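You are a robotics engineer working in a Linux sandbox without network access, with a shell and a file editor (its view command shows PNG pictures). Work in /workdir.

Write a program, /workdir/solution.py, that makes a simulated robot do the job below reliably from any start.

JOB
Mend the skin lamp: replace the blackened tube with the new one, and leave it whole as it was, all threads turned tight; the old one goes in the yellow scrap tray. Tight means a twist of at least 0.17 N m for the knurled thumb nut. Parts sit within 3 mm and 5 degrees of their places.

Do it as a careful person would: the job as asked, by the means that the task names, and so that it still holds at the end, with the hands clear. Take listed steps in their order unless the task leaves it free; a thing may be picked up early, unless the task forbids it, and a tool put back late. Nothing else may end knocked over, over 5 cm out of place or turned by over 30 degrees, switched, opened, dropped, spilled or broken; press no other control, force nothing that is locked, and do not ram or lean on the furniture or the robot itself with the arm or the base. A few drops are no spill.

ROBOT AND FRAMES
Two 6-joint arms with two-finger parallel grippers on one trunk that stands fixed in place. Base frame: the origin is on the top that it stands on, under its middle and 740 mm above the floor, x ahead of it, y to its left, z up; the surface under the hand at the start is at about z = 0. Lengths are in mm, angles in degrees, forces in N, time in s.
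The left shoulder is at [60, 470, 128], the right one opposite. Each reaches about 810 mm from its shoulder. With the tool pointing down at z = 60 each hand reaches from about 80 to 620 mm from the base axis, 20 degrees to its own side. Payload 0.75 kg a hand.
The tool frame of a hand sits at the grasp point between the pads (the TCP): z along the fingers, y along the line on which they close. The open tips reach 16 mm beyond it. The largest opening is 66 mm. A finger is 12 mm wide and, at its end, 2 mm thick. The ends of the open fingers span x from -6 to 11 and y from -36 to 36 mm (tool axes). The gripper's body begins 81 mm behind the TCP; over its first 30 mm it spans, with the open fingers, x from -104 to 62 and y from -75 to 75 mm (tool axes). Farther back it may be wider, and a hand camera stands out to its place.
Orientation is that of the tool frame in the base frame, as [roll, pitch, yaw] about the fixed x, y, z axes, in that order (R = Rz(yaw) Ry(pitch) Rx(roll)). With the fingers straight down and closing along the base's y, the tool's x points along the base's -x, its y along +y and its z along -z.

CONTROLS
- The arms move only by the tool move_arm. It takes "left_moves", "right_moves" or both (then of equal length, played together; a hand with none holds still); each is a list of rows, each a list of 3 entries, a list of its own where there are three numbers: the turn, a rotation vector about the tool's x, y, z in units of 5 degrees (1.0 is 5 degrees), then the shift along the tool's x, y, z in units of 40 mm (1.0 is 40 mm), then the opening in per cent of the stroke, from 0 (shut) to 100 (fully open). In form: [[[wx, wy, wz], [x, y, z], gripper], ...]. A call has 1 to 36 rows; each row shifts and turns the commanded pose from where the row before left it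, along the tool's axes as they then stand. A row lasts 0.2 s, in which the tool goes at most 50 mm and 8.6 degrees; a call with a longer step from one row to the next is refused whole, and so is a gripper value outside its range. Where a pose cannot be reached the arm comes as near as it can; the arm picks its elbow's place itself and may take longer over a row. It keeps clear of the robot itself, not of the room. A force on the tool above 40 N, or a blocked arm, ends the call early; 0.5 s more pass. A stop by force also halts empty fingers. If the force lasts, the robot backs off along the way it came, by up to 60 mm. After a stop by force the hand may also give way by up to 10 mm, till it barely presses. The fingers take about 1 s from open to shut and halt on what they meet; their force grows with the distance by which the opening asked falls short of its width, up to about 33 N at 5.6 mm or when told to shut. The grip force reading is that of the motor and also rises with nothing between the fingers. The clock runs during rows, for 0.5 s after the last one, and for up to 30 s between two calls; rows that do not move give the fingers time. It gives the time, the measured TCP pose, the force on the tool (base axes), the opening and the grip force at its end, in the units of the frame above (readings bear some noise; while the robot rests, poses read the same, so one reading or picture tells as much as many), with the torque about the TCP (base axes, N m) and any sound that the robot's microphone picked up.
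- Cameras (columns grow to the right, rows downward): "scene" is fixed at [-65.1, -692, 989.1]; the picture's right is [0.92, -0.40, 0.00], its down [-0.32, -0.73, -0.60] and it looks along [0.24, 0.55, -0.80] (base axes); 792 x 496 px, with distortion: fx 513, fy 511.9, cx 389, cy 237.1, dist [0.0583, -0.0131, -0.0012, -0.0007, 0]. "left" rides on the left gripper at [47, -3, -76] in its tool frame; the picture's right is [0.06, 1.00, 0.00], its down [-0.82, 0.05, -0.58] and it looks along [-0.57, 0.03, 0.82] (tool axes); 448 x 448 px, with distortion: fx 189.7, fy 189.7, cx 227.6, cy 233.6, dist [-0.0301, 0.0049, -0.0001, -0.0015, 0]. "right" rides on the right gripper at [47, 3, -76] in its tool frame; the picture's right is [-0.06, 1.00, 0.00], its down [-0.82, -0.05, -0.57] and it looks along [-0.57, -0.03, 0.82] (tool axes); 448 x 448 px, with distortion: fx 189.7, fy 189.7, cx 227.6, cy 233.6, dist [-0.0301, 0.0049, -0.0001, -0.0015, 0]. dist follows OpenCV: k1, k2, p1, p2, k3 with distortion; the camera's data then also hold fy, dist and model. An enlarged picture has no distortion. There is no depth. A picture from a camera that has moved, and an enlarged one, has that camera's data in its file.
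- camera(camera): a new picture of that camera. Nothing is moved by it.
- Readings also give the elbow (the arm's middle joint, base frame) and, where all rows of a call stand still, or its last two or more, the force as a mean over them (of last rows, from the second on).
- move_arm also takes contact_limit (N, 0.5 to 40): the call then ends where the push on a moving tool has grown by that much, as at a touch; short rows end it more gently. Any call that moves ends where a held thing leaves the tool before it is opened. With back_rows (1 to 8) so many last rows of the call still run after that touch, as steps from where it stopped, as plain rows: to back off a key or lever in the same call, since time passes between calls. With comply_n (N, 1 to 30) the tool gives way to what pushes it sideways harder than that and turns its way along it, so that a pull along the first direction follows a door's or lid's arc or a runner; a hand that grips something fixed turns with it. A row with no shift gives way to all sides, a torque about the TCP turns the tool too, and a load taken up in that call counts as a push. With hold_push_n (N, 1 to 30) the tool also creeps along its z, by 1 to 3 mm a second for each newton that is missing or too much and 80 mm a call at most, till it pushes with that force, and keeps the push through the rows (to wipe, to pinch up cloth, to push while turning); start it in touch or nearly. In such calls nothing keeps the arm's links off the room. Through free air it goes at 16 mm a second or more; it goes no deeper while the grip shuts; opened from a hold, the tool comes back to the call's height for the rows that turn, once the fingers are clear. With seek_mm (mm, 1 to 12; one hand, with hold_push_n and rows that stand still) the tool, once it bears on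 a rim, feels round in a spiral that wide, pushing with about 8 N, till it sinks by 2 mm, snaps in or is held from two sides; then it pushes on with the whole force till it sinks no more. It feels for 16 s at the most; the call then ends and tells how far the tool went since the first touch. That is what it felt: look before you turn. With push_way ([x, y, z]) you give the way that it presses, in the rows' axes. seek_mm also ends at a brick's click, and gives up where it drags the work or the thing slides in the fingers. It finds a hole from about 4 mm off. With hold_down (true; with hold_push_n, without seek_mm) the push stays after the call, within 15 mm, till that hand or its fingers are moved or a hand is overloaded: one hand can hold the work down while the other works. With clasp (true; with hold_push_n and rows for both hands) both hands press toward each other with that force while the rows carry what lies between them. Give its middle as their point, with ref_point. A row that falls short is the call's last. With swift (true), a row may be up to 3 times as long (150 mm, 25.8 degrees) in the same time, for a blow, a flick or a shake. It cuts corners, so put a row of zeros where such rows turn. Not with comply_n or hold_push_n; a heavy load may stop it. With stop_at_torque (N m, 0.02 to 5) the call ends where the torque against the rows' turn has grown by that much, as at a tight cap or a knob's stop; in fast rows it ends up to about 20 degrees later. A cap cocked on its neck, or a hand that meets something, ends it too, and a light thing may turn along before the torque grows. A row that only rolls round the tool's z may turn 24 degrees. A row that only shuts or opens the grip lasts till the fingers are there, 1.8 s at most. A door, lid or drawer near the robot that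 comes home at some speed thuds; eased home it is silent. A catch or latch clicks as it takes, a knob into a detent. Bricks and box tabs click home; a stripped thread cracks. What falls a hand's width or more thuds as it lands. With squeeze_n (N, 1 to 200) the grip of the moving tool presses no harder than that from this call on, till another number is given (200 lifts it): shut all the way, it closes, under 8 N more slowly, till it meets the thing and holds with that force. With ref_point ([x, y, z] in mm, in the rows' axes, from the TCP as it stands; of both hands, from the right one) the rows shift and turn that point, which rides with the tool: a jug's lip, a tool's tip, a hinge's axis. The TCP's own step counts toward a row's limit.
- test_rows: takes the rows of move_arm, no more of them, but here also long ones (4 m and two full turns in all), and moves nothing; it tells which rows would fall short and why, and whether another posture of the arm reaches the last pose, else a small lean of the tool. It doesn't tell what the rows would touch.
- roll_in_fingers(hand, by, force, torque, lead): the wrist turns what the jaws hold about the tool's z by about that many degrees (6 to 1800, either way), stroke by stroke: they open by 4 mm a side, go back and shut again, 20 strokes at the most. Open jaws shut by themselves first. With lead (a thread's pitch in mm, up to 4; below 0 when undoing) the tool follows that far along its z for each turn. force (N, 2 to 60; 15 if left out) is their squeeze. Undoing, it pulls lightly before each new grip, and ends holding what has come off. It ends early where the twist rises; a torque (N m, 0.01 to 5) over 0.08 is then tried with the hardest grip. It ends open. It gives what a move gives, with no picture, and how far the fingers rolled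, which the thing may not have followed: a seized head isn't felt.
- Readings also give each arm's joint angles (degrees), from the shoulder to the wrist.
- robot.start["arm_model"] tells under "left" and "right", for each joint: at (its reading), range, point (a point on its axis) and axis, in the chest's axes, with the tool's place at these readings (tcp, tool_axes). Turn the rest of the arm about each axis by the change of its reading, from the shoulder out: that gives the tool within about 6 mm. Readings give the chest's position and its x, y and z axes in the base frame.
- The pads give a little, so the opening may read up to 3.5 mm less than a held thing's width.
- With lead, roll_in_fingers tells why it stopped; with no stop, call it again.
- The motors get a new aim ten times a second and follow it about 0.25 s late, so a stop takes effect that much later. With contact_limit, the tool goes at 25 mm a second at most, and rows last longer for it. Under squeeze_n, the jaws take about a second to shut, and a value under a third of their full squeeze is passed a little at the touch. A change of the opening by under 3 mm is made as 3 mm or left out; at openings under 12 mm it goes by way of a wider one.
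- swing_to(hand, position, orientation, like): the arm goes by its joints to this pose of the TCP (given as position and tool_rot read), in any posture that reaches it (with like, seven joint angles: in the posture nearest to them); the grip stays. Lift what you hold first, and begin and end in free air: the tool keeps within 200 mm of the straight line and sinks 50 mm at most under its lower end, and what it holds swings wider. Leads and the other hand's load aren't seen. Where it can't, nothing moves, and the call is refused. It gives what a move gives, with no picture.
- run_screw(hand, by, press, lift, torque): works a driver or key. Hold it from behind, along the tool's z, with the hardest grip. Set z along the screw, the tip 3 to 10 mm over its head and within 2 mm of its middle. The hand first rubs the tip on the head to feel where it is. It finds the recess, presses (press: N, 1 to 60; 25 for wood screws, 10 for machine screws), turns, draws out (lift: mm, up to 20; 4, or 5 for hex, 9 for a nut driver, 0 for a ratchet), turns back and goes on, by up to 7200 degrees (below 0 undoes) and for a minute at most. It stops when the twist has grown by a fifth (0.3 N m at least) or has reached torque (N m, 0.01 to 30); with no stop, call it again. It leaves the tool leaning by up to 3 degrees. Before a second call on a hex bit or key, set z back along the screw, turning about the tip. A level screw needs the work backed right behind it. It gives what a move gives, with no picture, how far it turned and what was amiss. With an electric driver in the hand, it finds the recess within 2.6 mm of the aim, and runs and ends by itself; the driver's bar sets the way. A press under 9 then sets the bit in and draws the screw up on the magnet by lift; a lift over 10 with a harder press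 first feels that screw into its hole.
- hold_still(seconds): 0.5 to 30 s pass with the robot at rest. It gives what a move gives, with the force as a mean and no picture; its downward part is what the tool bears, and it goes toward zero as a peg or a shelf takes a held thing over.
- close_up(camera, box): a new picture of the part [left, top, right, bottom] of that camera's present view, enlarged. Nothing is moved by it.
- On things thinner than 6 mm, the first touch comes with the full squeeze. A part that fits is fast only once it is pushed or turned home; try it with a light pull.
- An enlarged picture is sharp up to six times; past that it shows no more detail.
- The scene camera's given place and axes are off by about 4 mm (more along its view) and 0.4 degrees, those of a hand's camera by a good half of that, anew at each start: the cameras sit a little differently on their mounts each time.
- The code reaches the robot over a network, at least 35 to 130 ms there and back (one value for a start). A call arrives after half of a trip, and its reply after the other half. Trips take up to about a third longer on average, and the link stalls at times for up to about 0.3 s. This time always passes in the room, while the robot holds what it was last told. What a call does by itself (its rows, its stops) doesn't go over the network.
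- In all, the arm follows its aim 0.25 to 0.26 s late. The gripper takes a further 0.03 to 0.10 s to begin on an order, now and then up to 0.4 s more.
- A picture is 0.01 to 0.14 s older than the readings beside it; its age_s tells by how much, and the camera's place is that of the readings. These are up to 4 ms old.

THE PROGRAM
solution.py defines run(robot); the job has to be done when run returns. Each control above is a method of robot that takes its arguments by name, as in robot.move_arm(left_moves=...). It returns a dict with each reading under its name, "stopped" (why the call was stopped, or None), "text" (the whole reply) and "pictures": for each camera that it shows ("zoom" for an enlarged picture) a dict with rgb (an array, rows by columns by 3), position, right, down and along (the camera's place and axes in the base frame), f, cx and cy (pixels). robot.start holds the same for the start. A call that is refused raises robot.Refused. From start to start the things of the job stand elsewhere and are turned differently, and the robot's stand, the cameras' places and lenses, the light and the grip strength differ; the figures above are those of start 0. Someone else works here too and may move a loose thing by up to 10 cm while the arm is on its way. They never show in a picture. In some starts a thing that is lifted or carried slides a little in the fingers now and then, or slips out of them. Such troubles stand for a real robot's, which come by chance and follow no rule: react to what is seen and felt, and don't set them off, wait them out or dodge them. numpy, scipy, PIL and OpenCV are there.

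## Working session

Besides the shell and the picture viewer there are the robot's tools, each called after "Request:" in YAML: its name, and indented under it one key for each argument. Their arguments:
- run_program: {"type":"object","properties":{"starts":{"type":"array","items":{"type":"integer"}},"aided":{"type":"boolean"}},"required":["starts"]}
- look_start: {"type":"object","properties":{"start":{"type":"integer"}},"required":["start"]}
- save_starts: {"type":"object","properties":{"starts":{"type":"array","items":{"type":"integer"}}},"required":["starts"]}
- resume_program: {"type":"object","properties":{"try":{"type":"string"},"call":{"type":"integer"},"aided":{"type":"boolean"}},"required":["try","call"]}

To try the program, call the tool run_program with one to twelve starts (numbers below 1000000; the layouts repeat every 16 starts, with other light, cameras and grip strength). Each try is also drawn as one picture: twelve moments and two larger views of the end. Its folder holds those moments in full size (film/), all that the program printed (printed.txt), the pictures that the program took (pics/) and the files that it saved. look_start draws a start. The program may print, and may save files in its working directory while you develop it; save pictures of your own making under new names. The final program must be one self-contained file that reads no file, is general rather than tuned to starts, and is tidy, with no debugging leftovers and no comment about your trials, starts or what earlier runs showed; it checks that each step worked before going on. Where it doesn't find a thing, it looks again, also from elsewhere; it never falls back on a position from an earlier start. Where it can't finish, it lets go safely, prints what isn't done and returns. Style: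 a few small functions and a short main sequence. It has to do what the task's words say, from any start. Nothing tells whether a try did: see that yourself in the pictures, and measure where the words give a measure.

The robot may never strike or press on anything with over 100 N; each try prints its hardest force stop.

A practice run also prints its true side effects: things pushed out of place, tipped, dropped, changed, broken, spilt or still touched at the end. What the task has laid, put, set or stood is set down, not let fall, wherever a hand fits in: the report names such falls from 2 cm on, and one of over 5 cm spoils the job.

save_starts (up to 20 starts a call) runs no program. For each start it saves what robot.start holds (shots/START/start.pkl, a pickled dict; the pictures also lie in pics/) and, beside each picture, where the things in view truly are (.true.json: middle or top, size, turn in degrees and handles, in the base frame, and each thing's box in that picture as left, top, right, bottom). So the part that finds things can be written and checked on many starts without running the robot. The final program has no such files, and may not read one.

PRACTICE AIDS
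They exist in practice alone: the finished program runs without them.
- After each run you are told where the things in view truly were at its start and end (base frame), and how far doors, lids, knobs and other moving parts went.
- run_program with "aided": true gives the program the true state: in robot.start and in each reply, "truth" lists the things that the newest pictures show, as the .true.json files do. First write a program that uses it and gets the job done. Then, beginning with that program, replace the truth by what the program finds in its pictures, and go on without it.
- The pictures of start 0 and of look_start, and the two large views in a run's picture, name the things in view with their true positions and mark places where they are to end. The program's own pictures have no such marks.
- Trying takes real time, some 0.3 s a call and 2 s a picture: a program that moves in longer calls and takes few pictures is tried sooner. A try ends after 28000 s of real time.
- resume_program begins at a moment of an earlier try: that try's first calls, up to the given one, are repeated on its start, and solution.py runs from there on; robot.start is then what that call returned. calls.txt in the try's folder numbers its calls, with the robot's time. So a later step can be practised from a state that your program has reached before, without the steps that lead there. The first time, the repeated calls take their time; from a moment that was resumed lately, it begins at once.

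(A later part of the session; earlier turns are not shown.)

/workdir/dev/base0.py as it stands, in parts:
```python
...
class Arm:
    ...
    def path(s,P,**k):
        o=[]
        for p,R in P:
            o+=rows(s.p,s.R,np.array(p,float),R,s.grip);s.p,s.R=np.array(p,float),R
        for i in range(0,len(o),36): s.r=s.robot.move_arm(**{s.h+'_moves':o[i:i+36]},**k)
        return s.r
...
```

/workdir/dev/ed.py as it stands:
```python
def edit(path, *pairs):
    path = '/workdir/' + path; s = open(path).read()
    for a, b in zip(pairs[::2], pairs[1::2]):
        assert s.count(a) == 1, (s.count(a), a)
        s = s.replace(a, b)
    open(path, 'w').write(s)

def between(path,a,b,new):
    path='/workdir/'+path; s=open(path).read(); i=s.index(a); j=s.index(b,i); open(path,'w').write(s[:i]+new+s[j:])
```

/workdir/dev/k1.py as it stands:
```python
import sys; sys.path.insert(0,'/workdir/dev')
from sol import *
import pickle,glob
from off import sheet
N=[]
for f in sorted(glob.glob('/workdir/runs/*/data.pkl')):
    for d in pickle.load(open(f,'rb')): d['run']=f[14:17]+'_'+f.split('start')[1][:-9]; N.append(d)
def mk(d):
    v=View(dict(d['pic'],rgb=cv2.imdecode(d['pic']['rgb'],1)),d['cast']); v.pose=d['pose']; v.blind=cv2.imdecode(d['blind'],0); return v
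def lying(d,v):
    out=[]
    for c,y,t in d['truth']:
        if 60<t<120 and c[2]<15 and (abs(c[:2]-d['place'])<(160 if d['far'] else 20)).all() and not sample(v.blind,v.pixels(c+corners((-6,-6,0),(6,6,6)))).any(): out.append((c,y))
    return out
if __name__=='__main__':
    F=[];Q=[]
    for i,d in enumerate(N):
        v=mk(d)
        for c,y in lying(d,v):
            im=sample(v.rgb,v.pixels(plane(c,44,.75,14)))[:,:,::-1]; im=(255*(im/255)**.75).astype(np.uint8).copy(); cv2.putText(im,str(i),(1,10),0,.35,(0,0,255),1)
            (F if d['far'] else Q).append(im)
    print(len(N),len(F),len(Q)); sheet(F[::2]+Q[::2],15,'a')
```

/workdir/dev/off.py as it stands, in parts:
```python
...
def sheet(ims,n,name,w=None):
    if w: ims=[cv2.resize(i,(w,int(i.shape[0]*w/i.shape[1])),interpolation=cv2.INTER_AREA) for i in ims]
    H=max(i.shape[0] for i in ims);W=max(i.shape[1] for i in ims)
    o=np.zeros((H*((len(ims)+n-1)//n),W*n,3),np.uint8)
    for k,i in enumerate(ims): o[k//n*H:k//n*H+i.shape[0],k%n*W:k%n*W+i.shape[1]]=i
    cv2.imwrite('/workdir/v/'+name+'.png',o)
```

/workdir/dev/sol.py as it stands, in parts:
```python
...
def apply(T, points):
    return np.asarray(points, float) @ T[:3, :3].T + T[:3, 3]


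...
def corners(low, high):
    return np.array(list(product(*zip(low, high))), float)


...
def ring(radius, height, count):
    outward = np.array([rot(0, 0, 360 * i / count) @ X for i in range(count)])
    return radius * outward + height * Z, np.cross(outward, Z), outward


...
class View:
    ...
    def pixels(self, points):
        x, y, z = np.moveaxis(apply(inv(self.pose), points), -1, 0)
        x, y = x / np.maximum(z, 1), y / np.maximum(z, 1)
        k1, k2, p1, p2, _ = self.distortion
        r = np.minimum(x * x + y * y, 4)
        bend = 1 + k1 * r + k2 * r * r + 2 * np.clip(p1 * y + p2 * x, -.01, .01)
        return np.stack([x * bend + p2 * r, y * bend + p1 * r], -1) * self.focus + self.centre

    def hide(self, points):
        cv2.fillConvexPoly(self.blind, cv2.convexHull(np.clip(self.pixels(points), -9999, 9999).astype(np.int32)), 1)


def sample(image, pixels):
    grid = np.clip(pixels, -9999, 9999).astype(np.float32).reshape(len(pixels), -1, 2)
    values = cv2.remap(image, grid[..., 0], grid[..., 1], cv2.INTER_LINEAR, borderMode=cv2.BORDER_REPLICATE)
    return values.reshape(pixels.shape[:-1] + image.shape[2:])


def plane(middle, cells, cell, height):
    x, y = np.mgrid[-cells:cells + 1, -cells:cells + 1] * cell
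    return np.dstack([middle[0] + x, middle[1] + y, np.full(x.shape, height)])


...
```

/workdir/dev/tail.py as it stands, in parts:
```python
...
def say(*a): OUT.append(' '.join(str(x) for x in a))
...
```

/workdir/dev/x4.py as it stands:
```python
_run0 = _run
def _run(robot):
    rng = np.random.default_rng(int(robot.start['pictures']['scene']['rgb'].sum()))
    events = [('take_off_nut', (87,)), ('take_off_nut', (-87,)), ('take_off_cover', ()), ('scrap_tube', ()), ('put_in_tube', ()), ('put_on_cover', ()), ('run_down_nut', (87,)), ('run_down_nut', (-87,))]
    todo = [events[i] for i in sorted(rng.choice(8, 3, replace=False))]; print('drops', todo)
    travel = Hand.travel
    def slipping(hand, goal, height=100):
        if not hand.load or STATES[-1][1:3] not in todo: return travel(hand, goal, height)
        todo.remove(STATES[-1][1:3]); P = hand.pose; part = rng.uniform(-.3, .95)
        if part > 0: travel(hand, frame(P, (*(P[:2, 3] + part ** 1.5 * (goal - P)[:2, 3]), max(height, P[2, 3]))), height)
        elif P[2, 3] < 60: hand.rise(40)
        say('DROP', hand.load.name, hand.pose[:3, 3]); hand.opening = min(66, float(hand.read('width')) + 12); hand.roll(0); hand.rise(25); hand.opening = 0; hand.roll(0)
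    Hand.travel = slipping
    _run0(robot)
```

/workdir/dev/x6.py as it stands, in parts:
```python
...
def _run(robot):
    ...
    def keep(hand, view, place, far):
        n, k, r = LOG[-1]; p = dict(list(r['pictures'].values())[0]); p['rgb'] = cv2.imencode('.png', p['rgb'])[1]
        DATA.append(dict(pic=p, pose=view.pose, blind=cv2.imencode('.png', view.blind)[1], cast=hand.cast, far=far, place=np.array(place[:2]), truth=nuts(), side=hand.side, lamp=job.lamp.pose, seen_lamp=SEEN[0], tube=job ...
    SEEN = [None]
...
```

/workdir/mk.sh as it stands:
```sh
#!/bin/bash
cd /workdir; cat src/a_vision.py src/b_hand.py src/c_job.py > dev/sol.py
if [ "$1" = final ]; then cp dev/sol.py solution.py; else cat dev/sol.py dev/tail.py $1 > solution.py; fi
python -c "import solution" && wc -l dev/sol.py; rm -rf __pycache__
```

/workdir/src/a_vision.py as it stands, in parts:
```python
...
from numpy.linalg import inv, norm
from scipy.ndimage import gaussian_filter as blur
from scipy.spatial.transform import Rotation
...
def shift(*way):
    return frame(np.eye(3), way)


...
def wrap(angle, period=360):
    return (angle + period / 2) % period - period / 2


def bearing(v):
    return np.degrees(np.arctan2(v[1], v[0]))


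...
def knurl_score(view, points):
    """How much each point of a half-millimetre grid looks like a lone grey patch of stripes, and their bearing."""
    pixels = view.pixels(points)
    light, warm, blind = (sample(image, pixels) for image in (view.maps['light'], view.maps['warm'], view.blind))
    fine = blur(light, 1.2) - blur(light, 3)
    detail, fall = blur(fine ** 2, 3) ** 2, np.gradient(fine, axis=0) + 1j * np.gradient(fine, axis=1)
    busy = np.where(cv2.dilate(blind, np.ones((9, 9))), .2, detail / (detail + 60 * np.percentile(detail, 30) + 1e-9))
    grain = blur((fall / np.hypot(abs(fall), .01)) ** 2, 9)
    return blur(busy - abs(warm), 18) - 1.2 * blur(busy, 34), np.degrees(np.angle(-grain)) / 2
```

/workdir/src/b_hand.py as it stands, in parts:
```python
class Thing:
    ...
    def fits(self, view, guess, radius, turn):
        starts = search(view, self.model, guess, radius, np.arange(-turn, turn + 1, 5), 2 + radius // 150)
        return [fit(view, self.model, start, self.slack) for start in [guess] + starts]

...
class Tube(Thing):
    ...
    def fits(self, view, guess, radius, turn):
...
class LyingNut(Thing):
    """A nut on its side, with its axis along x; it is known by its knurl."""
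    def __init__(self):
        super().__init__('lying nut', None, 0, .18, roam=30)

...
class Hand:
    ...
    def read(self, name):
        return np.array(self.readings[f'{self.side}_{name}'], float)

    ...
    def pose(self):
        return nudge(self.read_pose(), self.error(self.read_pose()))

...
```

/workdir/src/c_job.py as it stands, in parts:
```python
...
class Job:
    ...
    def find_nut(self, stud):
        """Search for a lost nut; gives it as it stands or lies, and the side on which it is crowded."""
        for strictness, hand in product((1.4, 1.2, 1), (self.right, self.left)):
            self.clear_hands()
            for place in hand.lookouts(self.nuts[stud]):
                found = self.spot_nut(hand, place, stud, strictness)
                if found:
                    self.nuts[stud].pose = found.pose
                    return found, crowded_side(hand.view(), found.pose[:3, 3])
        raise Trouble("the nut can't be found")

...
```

View /workdir/v/a.png

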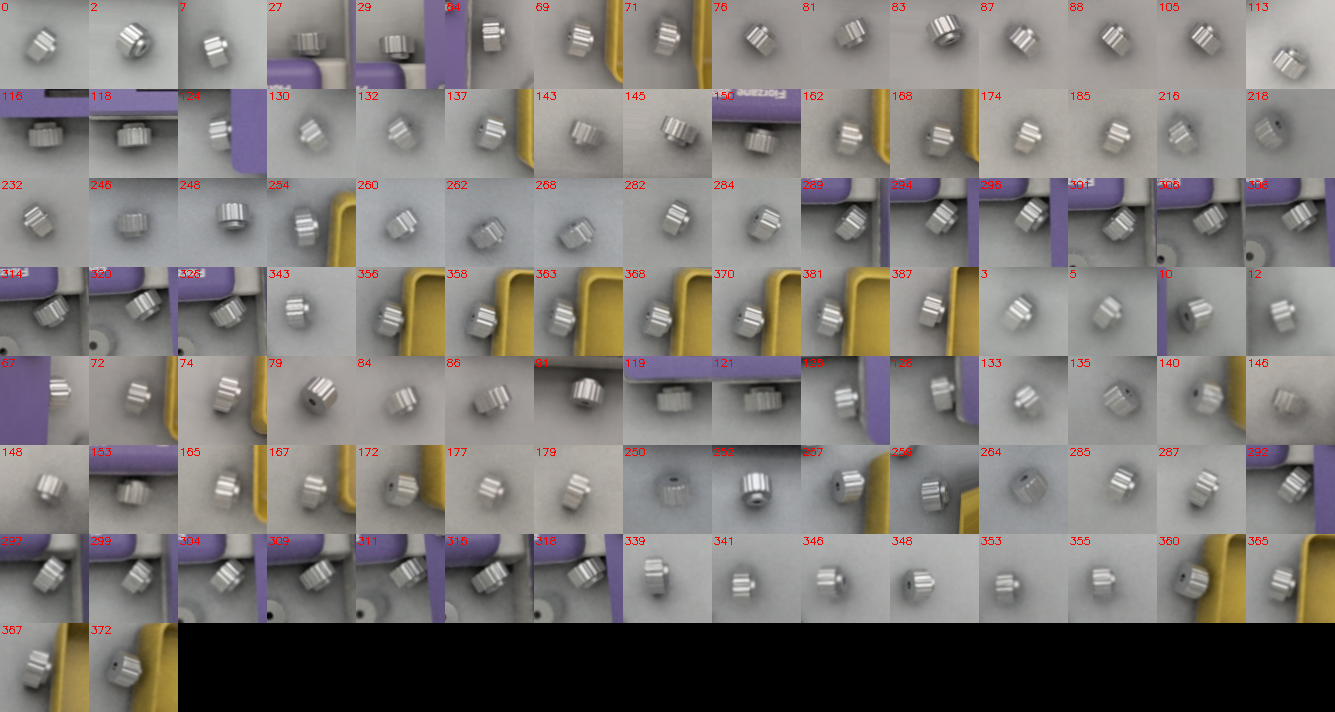

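```bash
cd /workdir && cat > dev/k2.py <<'EOF'
from k1 import *
import os
def G(a,s):
    a=np.asarray(a,np.float32)
    if s<6: return cv2.GaussianBlur(a,(0,0),s)
    k=int(s//3); b=cv2.resize(a,None,fx=1/k,fy=1/k,interpolation=cv2.INTER_AREA)
    return cv2.resize(cv2.GaussianBlur(b,(0,0),s/k),a.shape[::-1])
C=[]
for i,d in enumerate(N):
    v=mk(d)
    if d['far']:
        lamp=d['lamp'] if d['seen_lamp'] is None else d['seen_lamp']
        v.hide(np.r_[ring(62,0,12)[0],ring(62,40,12)[0]]); v.hide(apply(lamp,corners((100,76,45),(-100,-76,0))))
    P=plane(d['place'],2*(170 if d['far'] else 30)+60,.5,14); px=v.pixels(P); T=lying(d,v)
    p=P[60:-60:2,60:-60:2,:2]; ok=np.ones(p.shape[:2],bool)
    for c in [t[0] for t in d['truth']]+list(apply(d['tube'],[66*X,-66*X])): ok&=norm(p-c[:2],axis=2)>25
    C.append(dict(i=i,far=d['far'],maps=[sample(m,px).astype(t) for m,t in ((v.maps['light'],'f4'),(v.maps['warm'],'f2'),(v.blind,'u1'))],o=p[0,0],ok=ok,T=T))
def ev(f,show=0,sel=None):
    tr={0:[],1:[]};fa={0:[],1:[]};err=[]
    for c in C if sel is None else sel:
        l,w,b=c['maps']; s=f(l,w.astype('f4'),b); s=s[60:-60:2,60:-60:2]
        m=np.where(c['ok'],s,-9); k=np.unravel_index(m.argmax(),m.shape); fa[c['far']].append((float(m[k]),c['i'],c['o']+k))
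        for t,y in c['T']:
            a=(t[:2]-c['o']).astype(int); lo=np.maximum(a-14,0); m=s[lo[0]:a[0]+15,lo[1]:a[1]+15]; k=np.unravel_index(m.argmax(),m.shape); tr[c['far']].append((float(m[k]),c['i'],c['o']+lo+k))
    ims=[]
    for far in (1,0):
        t=np.array([x[0] for x in tr[far]]); n=np.array([x[0] for x in fa[far]])
        print('far ' if far else 'near','true',np.percentile(t,[0,3,10,25,50]).round(3),'false',np.percentile(n,[100,97,90,50]).round(3),'auc',round((t[:,None]>n).mean(),4),end=' | ' if far else '\n')
        if show:
          for L in (sorted(tr[far],key=lambda x:x[0])[:15],sorted(fa[far],key=lambda x:-x[0])[:15]):
            for s,i,c in L:
                v=mk(N[i]); im=sample(v.rgb,v.pixels(plane(c,44,.75,14)))[:,:,::-1]; im=(255*(im/255)**.75).astype(np.uint8).copy(); cv2.putText(im,f'{i} {s:.2f}',(1,10),0,.35,(0,0,255),1); im[44,44]=0,0,255; ims.append(im)
    if show: sheet(ims,15,'a')
    return tr,fa
def cur(light,warm,blind):
    fine=G(light,1.2)-G(light,3); detail=G(fine**2,3)**2
    busy=np.where(cv2.dilate(blind,np.ones((9,9))),.2,detail/(detail+60*np.percentile(detail,30)+1e-9))
    return G(busy-abs(warm),18)-1.2*G(busy,34)
if __name__=='__main__': ev(cur,1)
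EOF
cd dev && time python k2.py
```

```text
bash:  2375 Killed                     python k2.py

real	2m56.410s
user	0m11.815s
sys	1m12.925s
```

View /workdir/v/a.png

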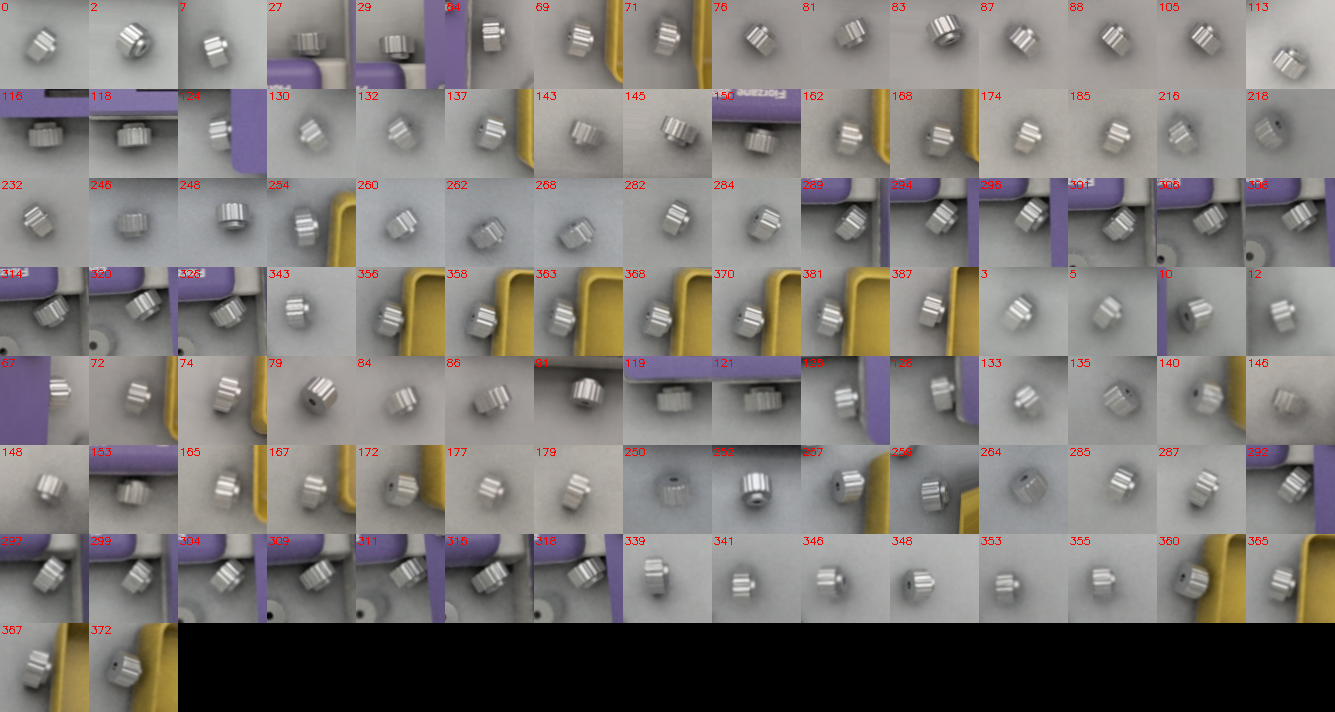

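```bash
cd /workdir/dev && free -m | head -2 && sed -i "s/o=p\[0,0\],/o=p[0,0].copy(),/; s/(v.maps\['light'\],'f4')/(v.maps['light']-4.8,'f2')/; s/s=f(l,w.astype/s=f(l.astype('f4'),w.astype/" k2.py && time python k2.py
```

```text
               total        used        free      shared  buff/cache   available
Mem:            3984         244        3827          13          73        3740
far  true [0.07 0.08 0.09 0.12 0.2 ] false [0.32 0.24 0.2  0.15] auc 0.7084 | near true [0.04 0.09 0.1  0.14 0.19] false [ 0.16  0.1   0.07 -0.  ] auc 0.9895
real	0m20.088s
user	0m20.068s
sys	0m1.273s
```

View /workdir/v/a.png

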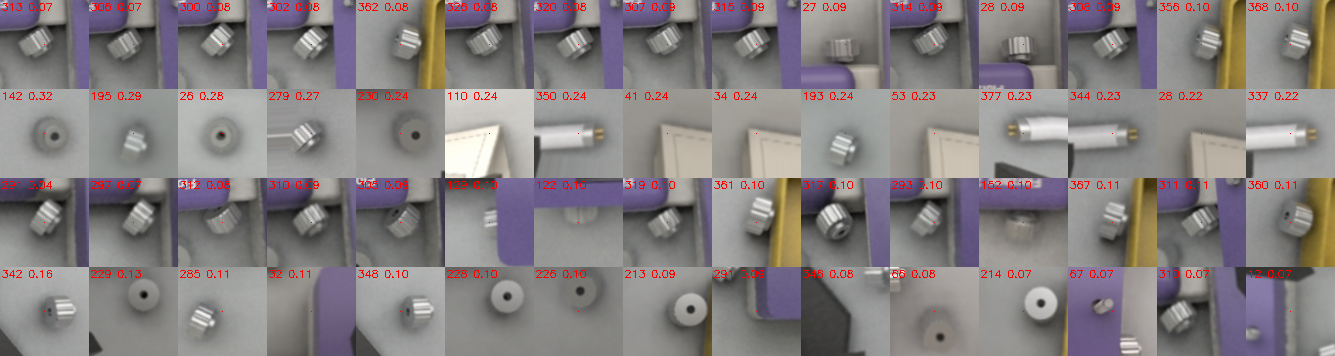

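```bash
cd /workdir/dev && python - <<'EOF'
from ed import *
edit('/workdir/dev/k2.py',"for c in [t[0] for t in d['truth']]+","for c in [t[0] for e in N[max(i-3,0):i+4] if e['run']==d['run'] for t in e['truth']]+[t[0] for e in N if e['run']==d['run'] for t in e['truth'] if d['far'] and t[0][2]<9 or e['run']==d['run'] and abs(e['call']-d['call'])<60 and d['far']]+", "axis=2)>25","axis=2)>28")
EOF
cat > k3.py <<'EOF'
from k2 import *
def disk(n): return cv2.getStructuringElement(cv2.MORPH_ELLIPSE,(n,n))
def mk1(k=9,o=13,t=.08,sur=1.5,ws=3,cs=10,ss=50):
    def f(light,warm,blind):
        tex=cv2.morphologyEx(light,cv2.MORPH_CLOSE,disk(k))-cv2.morphologyEx(light,cv2.MORPH_OPEN,disk(k))
        tex=cv2.morphologyEx(tex*(blind==0),cv2.MORPH_OPEN,disk(o))**2
        busy=tex/(tex+t*t)
        return G(busy-ws*abs(warm),cs)-sur*G(busy,ss)
    return f
if __name__=='__main__':
    ev(cur)
    for kw in (dict(),dict(k=7),dict(k=11),dict(o=9),dict(t=.05),dict(t=.12),dict(sur=3),dict(ws=1)): print(kw); ev(mk1(**kw),not kw)
EOF
time python k3.py
```

```text
far  true [0.07 0.08 0.09 0.12 0.2 ] false [0.32 0.24 0.2  0.15] auc 0.7084 | near true [0.04 0.09 0.1  0.14 0.19] false [ 0.16  0.1   0.07 -0.  ] auc 0.9895
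{}
far  true [-0.01  0.04  0.15  0.27  0.35] false [0.38 0.16 0.11 0.01] auc 0.9606 | near true [-0.05  0.01  0.07  0.18  0.29] false [ 0.1   0.03 -0.01 -0.01] auc 0.9745
{'k': 7}
far  true [-0.02 -0.01 -0.    0.01  0.14] false [ 0.15  0.09  0.03 -0.  ] auc 0.8352 | near true [-0.03 -0.02 -0.01 -0.01  0.02] false [ 0.01 -0.   -0.   -0.01] auc 0.7667
{'k': 11}
far  true [0.02 0.16 0.28 0.4  0.46] false [0.48 0.3  0.21 0.05] auc 0.9762 | near true [-0.04  0.03  0.17  0.31  0.39] false [ 0.15  0.11  0.04 -0.02] auc 0.9783
{'o': 9}
far  true [0.   0.1  0.2  0.33 0.39] false [0.43 0.19 0.13 0.01] auc 0.9778 | near true [-0.03  0.01  0.14  0.27  0.35] false [ 0.13  0.05  0.01 -0.02] auc 0.9752
{'t': 0.05}
far  true [0.   0.12 0.26 0.37 0.43] false [0.47 0.24 0.2  0.03] auc 0.9689 | near true [-0.07  0.06  0.15  0.28  0.37] false [ 0.14  0.06  0.   -0.02] auc 0.975
{'t': 0.12}
far  true [-0.02  0.01  0.08  0.18  0.25] false [ 0.33  0.08  0.05 -0.  ] auc 0.9563 | near true [-0.03 -0.01  0.03  0.09  0.21] false [ 0.06  0.01 -0.   -0.01] auc 0.9675
{'sur': 3}
far  true [-0.02  0.03  0.13  0.24  0.3 ] false [ 0.3   0.09  0.04 -0.  ] auc 0.9662 | near true [-0.07 -0.01  0.05  0.14  0.25] false [ 0.05 -0.01 -0.01 -0.03] auc 0.9786
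{'ws': 1}
far  true [0.   0.06 0.17 0.29 0.37] false [0.39 0.23 0.16 0.02] auc 0.9615 | near true [-0.03  0.03  0.09  0.2   0.31] false [ 0.18  0.07  0.02 -0.01] auc 0.974Traceback (most recent call last):
  File "<stdin>", line 2, in <module>
  File "/workdir/dev/ed.py", line 2, in edit
    path = '/workdir/' + path; s = open(path).read()
                                   ~~~~^^^^^^
FileNotFoundError: [Errno 2] No such file or directory: '/workdir//workdir/dev/k2.py'

real	1m1.226s
user	1m1.919s
sys	0m1.728s
```

View /workdir/v/a.png

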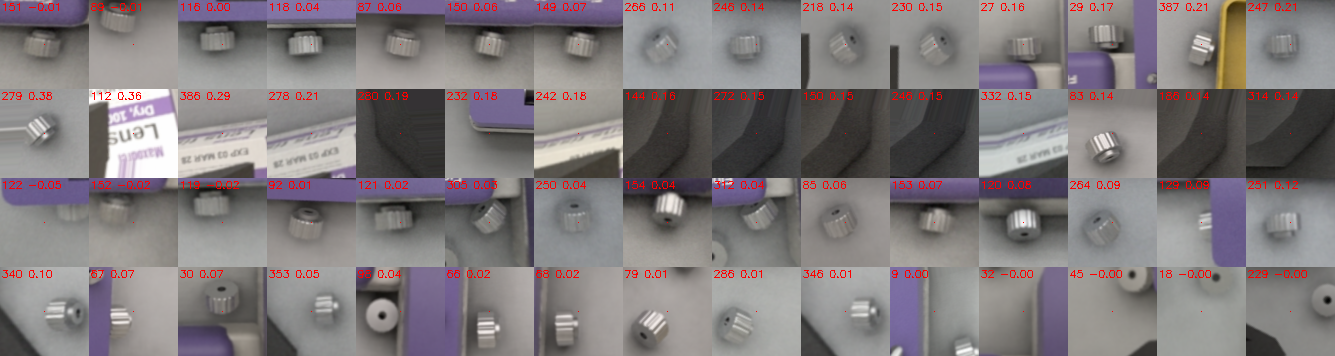

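```bash
cd /workdir/dev && python - <<'EOF'
from ed import *
edit('dev/k2.py',"for c in [t[0] for t in d['truth']]+","for c in [t[0] for e in N[max(i-3,0):i+4] if e['run']==d['run'] for t in e['truth']]+[t[0] for e in N if e['run']==d['run'] for t in e['truth'] if abs(e['call']-d['call'])<60 and d['far']]+", "axis=2)>25","axis=2)>32","lo=np.maximum(a-14,0); m=s[lo[0]:a[0]+15,lo[1]:a[1]+15]","lo=np.maximum(a-22,0); m=s[lo[0]:a[0]+23,lo[1]:a[1]+23]","def ev(f,show=0,sel=None):","def ev(f,show=0,sel=None,quiet=0):","    ims=[]\n","    ims=[]\n    if quiet: return tr,fa\n")
EOF
cat > k4.py <<'EOF'
from k2 import *
def disk(n): return cv2.getStructuringElement(cv2.MORPH_ELLIPSE,(n,n))
def mk1(k=11,o=9,t=.08,sur=2.5,ws=3,cs=10,ss=50,lo=.5,br=0,g=0):
    def f(light,warm,blind):
        light=light-np.median(light[::4,::4][blind[::4,::4]==0]) if (blind[::4,::4]==0).any() else light
        light=np.maximum(light,-lo)
        tex=cv2.morphologyEx(light,cv2.MORPH_CLOSE,disk(k))-cv2.morphologyEx(light,cv2.MORPH_OPEN,disk(k))
        tex=cv2.morphologyEx(tex*(blind==0),cv2.MORPH_OPEN,disk(o))**2
        busy=tex/(tex+t*t)
        s=G(busy-ws*abs(warm),cs)-G(sur*busy+br*np.maximum(light,0),ss)
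        if g:
            fine=G(light,1.2)-G(light,3); a,b=np.gradient(fine); n=a*a+b*b+.005**2
            s+=g*np.hypot(G(busy*(a*a-b*b)/n,9),G(busy*2*a*b/n,9))
        return s
    return f
def loss(p):
    tr,fa=ev(mk1(**p),quiet=1); t=np.array([x[0] for x in tr[1]+tr[0]]); n=np.array([x[0] for x in fa[1]]); sc=np.median(t)
    return (1/(1+np.exp(np.clip((t[:,None]-n)/sc*12,-30,30)))).mean()
if __name__=='__main__':
    p=dict(k=11,o=9,t=.08,sur=2.5,ws=3,cs=10,ss=50,lo=.5,br=0,g=0); best=loss(p); print(best)
    opts=dict(g=(.5,1.5),lo=(.3,.8),t=(.04,.06),k=(9,13),o=(7,11,13),sur=(4,6),ss=(36,70),ws=(1,2),cs=(8,12),br=(.5,1))
    for k,vs in opts.items():
        for v in vs:
            l=loss(dict(p,**{k:v})); print(k,v,round(l,4),end='; ',flush=True)
            if l<best*.97: best=l; p[k]=v
    print(p); ev(mk1(**p),1)
EOF
time python k4.py
```

```text
0.0288885091110215
g 0.5 0.0389; g 1.5 0.0537; lo 0.3 0.0286; lo 0.8 0.0361; t 0.04 0.0398; t 0.06 0.0285; k 9 0.0299; k 13 0.0399; o 7 0.0273; o 11 0.0329; o 13 0.0333; sur 4 0.0505; sur 6 0.2688; ss 36 0.0286; ss 70 0.0339; ws 1 0.0351; ws 2 0.0299; cs 8 0.0282; cs 12 0.0314; br 0.5 0.0272; br 1 0.0294; {'k': 11, 'o': 7, 't': 0.08, 'sur': 2.5, 'ws': 3, 'cs': 10, 'ss': 50, 'lo': 0.5, 'br': 0, 'g': 0}
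far  true [0.1  0.16 0.28 0.32 0.4 ] false [0.22 0.2  0.14 0.04] auc 0.9926 | near true [-0.01  0.01  0.17  0.28  0.34] false [-0.01 -0.02 -0.03 -0.06] auc 0.9999
real	2m58.339s
user	3m0.041s
sys	0m3.041s
```

View /workdir/v/a.png

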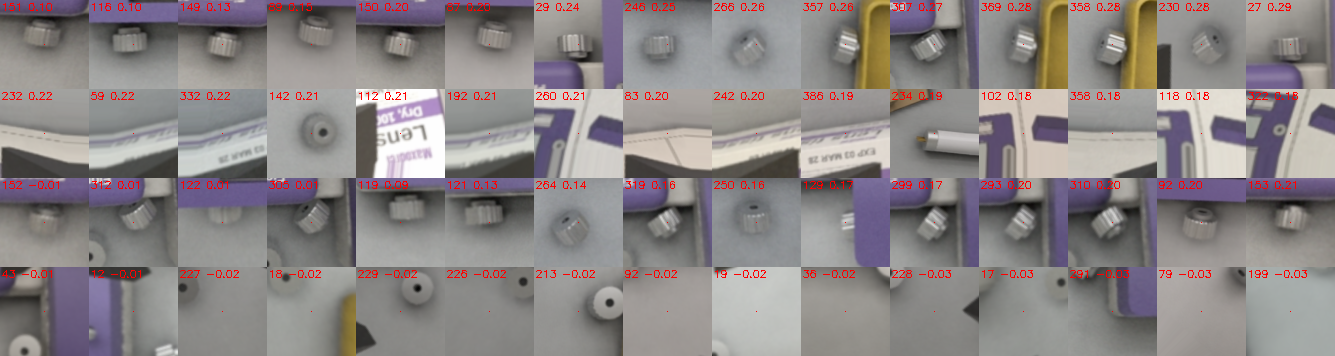

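```bash
cd /workdir/dev && cat > k5.py <<'EOF'
from k2 import *
def disk(n): return cv2.getStructuringElement(cv2.MORPH_ELLIPSE,(n,n))
def mk1(k=11,o=7,t=.08,sur=2.5,ws=3,cs=10,ss=50,br=0,dk=0,pw=0,sq=0):
    def f(light,warm,blind):
        light=light-np.median(light[::4,::4][blind[::4,::4]==0]) if (blind[::4,::4]==0).any() else light
        L=np.exp(pw*light)/pw if pw else light
        D=(lambda n:np.ones((n-2,n-2),np.uint8)) if sq else disk
        tex=cv2.morphologyEx(L,cv2.MORPH_CLOSE,D(k))-cv2.morphologyEx(L,cv2.MORPH_OPEN,D(k))
        tex=cv2.morphologyEx(tex*(blind==0),cv2.MORPH_OPEN,D(o))**2
        busy=tex/(tex+t*t)
        return G(busy-ws*abs(warm)-(light<-dk)*(dk>0)*.5,cs)-G(sur*busy+br*np.maximum(light,0),ss)
    return f
def loss(p):
    tr,fa=ev(mk1(**p),quiet=1); t=np.array([x[0] for x in tr[1]]+[x[0]+.08 for x in tr[0]]); n=np.array([x[0] for x in fa[1]]); sc=np.median(t)
    return (1/(1+np.exp(np.clip((t[:,None]-n)/sc*12,-30,30)))).mean()
if __name__=='__main__':
    p=dict(br=.7,pw=.5); best=loss(p); print(best)
    opts=dict(pw=(0,1),dk=(.8,1),br=(0,1.5),t=(.05,.065),sur=(1.5,2),sq=(1,),k=(9,13),o=(5,9),ws=(1,2),cs=(8,12),ss=(36,70))
    for k,vs in opts.items():
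        for v in vs:
            l=loss(dict(p,**{k:v})); print(k,v,round(l,4),end='; ',flush=True)
            if l<best*.95: best=l; p[k]=v
    print(p); ev(mk1(**p),1)
EOF
time python k5.py
```

```text
0.025731761967821763
pw 0 0.0382; pw 1 0.0206; dk 0.8 0.0258; dk 1 0.0222; br 0 0.0227; br 1.5 0.0243; t 0.05 0.0313; t 0.065 0.023; sur 1.5 0.0157; sur 2 0.0171; sq 1 0.0124; k 9 0.0076; k 13 0.0208; o 5 0.007; o 9 0.0161; ws 1 0.0111; ws 2 0.0073; cs 8 0.0079; cs 12 0.0071; ss 36 0.005; ss 70 0.0093; {'br': 0.7, 'pw': 1, 'sur': 1.5, 'sq': 1, 'k': 9, 'o': 5, 'ss': 36}
far  true [0.07 0.16 0.24 0.32 0.38] false [0.17 0.09 0.04 0.01] auc 0.9991 | near true [-0.02  0.06  0.19  0.27  0.33] false [ 0.   -0.02 -0.02 -0.06] auc 0.9995
real	2m12.608s
user	2m13.673s
sys	0m2.844s
```

View /workdir/v/a.png

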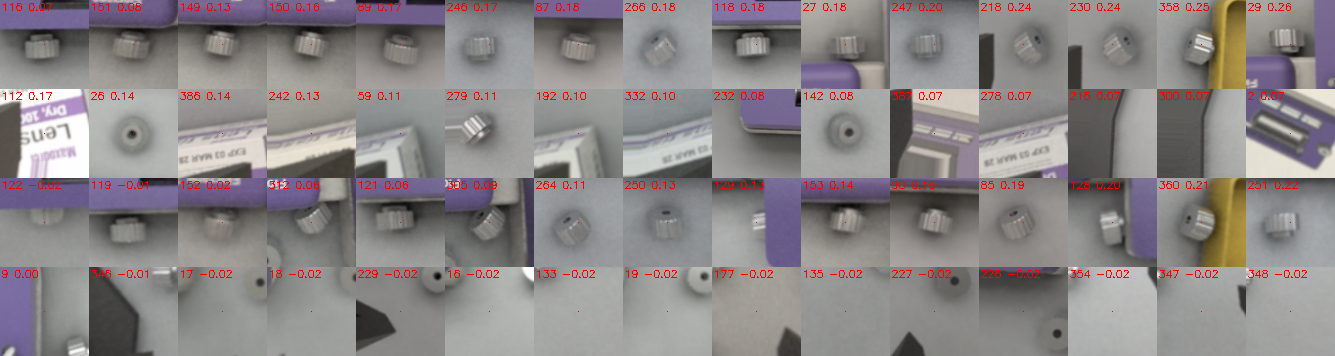

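```bash
cd /workdir && python - <<'EOF'
import sys; sys.path.insert(0,'dev')
from ed import *
s=open('src/a_vision.py').read(); i=s.index("    fine = blur(light, 1.2)")
s=s[:i]+'''    light = np.exp(light - np.percentile(light, 60))
    ripple = grey_opening((grey_closing(light, 7) - grey_opening(light, 7)) * (blind == 0), 3)
    striped, fine = ripple ** 2 / (ripple ** 2 + .08 ** 2), blur(light, 1.2) - blur(light, 3)
    fall = np.gradient(fine, axis=0) + 1j * np.gradient(fine, axis=1)
    grain = blur((striped * fall / np.hypot(abs(fall), .01)) ** 2, 9)
    print_around = blur(1.5 * striped + .7 * np.maximum(light - 1, 0), 36)
    return blur(striped - 3 * abs(warm), 10) - print_around, np.degrees(np.angle(-grain)) / 2
'''
s=s.replace("from scipy.ndimage import gaussian_filter as blur","from scipy.ndimage import gaussian_filter as blur, grey_closing, grey_opening")
open('src/a_vision.py','w').write(s)
edit('src/b_hand.py',"None, 0, .18, roam=30","None, 0, .05, roam=30")
edit('src/c_job.py',"product((1.4, 1.2, 1), (self.right, self.left))","product((4, 3, 2), (self.right, self.left))")
EOF
./mk.sh; cd dev; cat > k6.py <<'EOF'
from k1 import *
tr={0:[],1:[]};fa=[];ang=[];ims=[]
for i,d in enumerate(N):
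    v=mk(d)
    if d['far']:
        lamp=d['lamp'] if d['seen_lamp'] is None else d['seen_lamp']
        v.hide(np.r_[ring(62,0,12)[0],ring(62,40,12)[0]]); v.hide(apply(lamp,corners((100,76,45),(-100,-76,0))))
    F=list(LyingNut().fits(v,shift(*d['place'],0),170 if d['far'] else 30,0))
    for c,y in lying(d,v):
        f=[f for f in F if norm(f.pose[:2,3]-c[:2])<28]; tr[d['far']].append(f[0].count if f else -1)
        if f and d['far']: ang.append(wrap(bearing(f[0].pose[:3,0])-y-90,180))
        if f and not d['far'] and i%2: 
            im=sample(v.rgb,v.pixels(plane(f[0].pose[:3,3],36,.75,14)))[:,:,::-1]; im=(255*(im/255)**.75).astype(np.uint8).copy(); cv2.circle(im,(36,36),16,(0,0,255)); ims.append(im)
    ex=[t[0] for e in N if e['run']==d['run'] and abs(e['call']-d['call'])<80 for t in e['truth']]
    if d['far']: fa+=[(round(float(f.count),2),i,f.pose[:2,3].round().tolist()) for f in F if all(norm(f.pose[:2,3]-c[:2])>32 for c in ex)]
for k in (1,0): print(np.sort(tr[k])[:16].round(2), np.median(tr[k]))
print(sorted(fa)[::-1][:16]); print(np.sort(np.abs(ang)).round()[[20,55,90,100,-8,-6,-5,-4,-3,-2,-1]]); sheet(ims,17,'a')
EOF
time python k6.py
```

```text
1134 dev/sol.py
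[0.08 0.08 0.13 0.16 0.17 0.17 0.18 0.18 0.19 0.19 0.2  0.25 0.25 0.26 0.26 0.26] 0.3769518
[-0.    0.02  0.03  0.07  0.07  0.09  0.11  0.13  0.15  0.15  0.19  0.19  0.21  0.21  0.22  0.22] 0.33235005
[(0.17, 112, [578.0, 456.0]), (0.15, 101, [236.0, -430.0]), (0.14, 386, [521.0, 425.0]), (0.14, 260, [228.0, -225.0]), (0.14, 26, [215.0, -318.0]), (0.13, 268, [236.0, -226.0]), (0.13, 267, [330.0, -335.0]), (0.13, 242, [539.0, 404.0]), (0.13, 112, [535.0, 400.0]), (0.13, 112, [526.0, 448.0]), (0.12, 248, [236.0, -227.0]), (0.12, 94, [228.0, -430.0]), (0.12, 59, [528.0, 458.0]), (0.11, 324, [317.0, -464.0]), (0.11, 272, [242.0, -235.0]), (0.11, 266, [230.0, -233.0])]
[ 1.  3.  5.  7.  7. 55. 64. 72. 84. 87. 88.]
real	1m31.106s
user	1m30.115s
sys	0m2.231s
```

View /workdir/v/a.png

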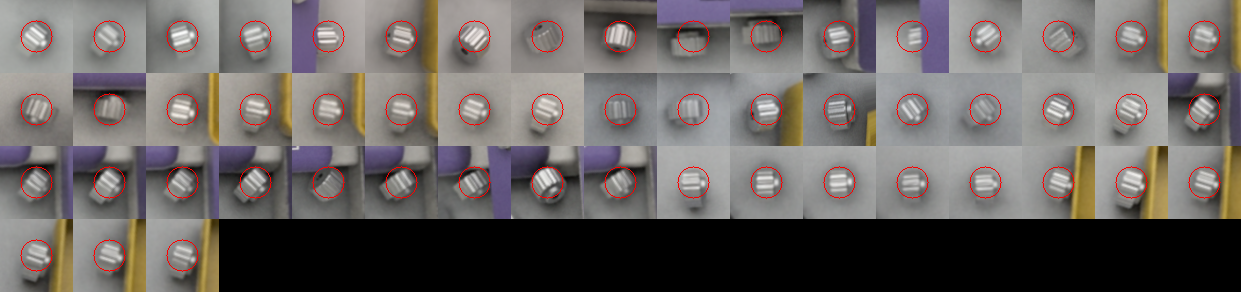

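```bash
cd /workdir && python - <<'EOF'
s=open('dev/x4.py').read()
s=s.replace("('take_off_cover', ()), ('scrap_tube', ()), ('put_in_tube', ()), ('put_on_cover', ()), ","").replace("rng.choice(8, 3","rng.choice(4, 2").replace("print('drops', todo)","say('drops', todo)")
s+='''_plan = plan
def plan(job): return [s for s in _plan(job) if 'nut' in s[0].__name__ or s[0].__name__ == 'survey']
'''
open('dev/x7.py','w').write(s)
EOF
./mk.sh dev/x7.py
```

```text
1134 dev/sol.py
```

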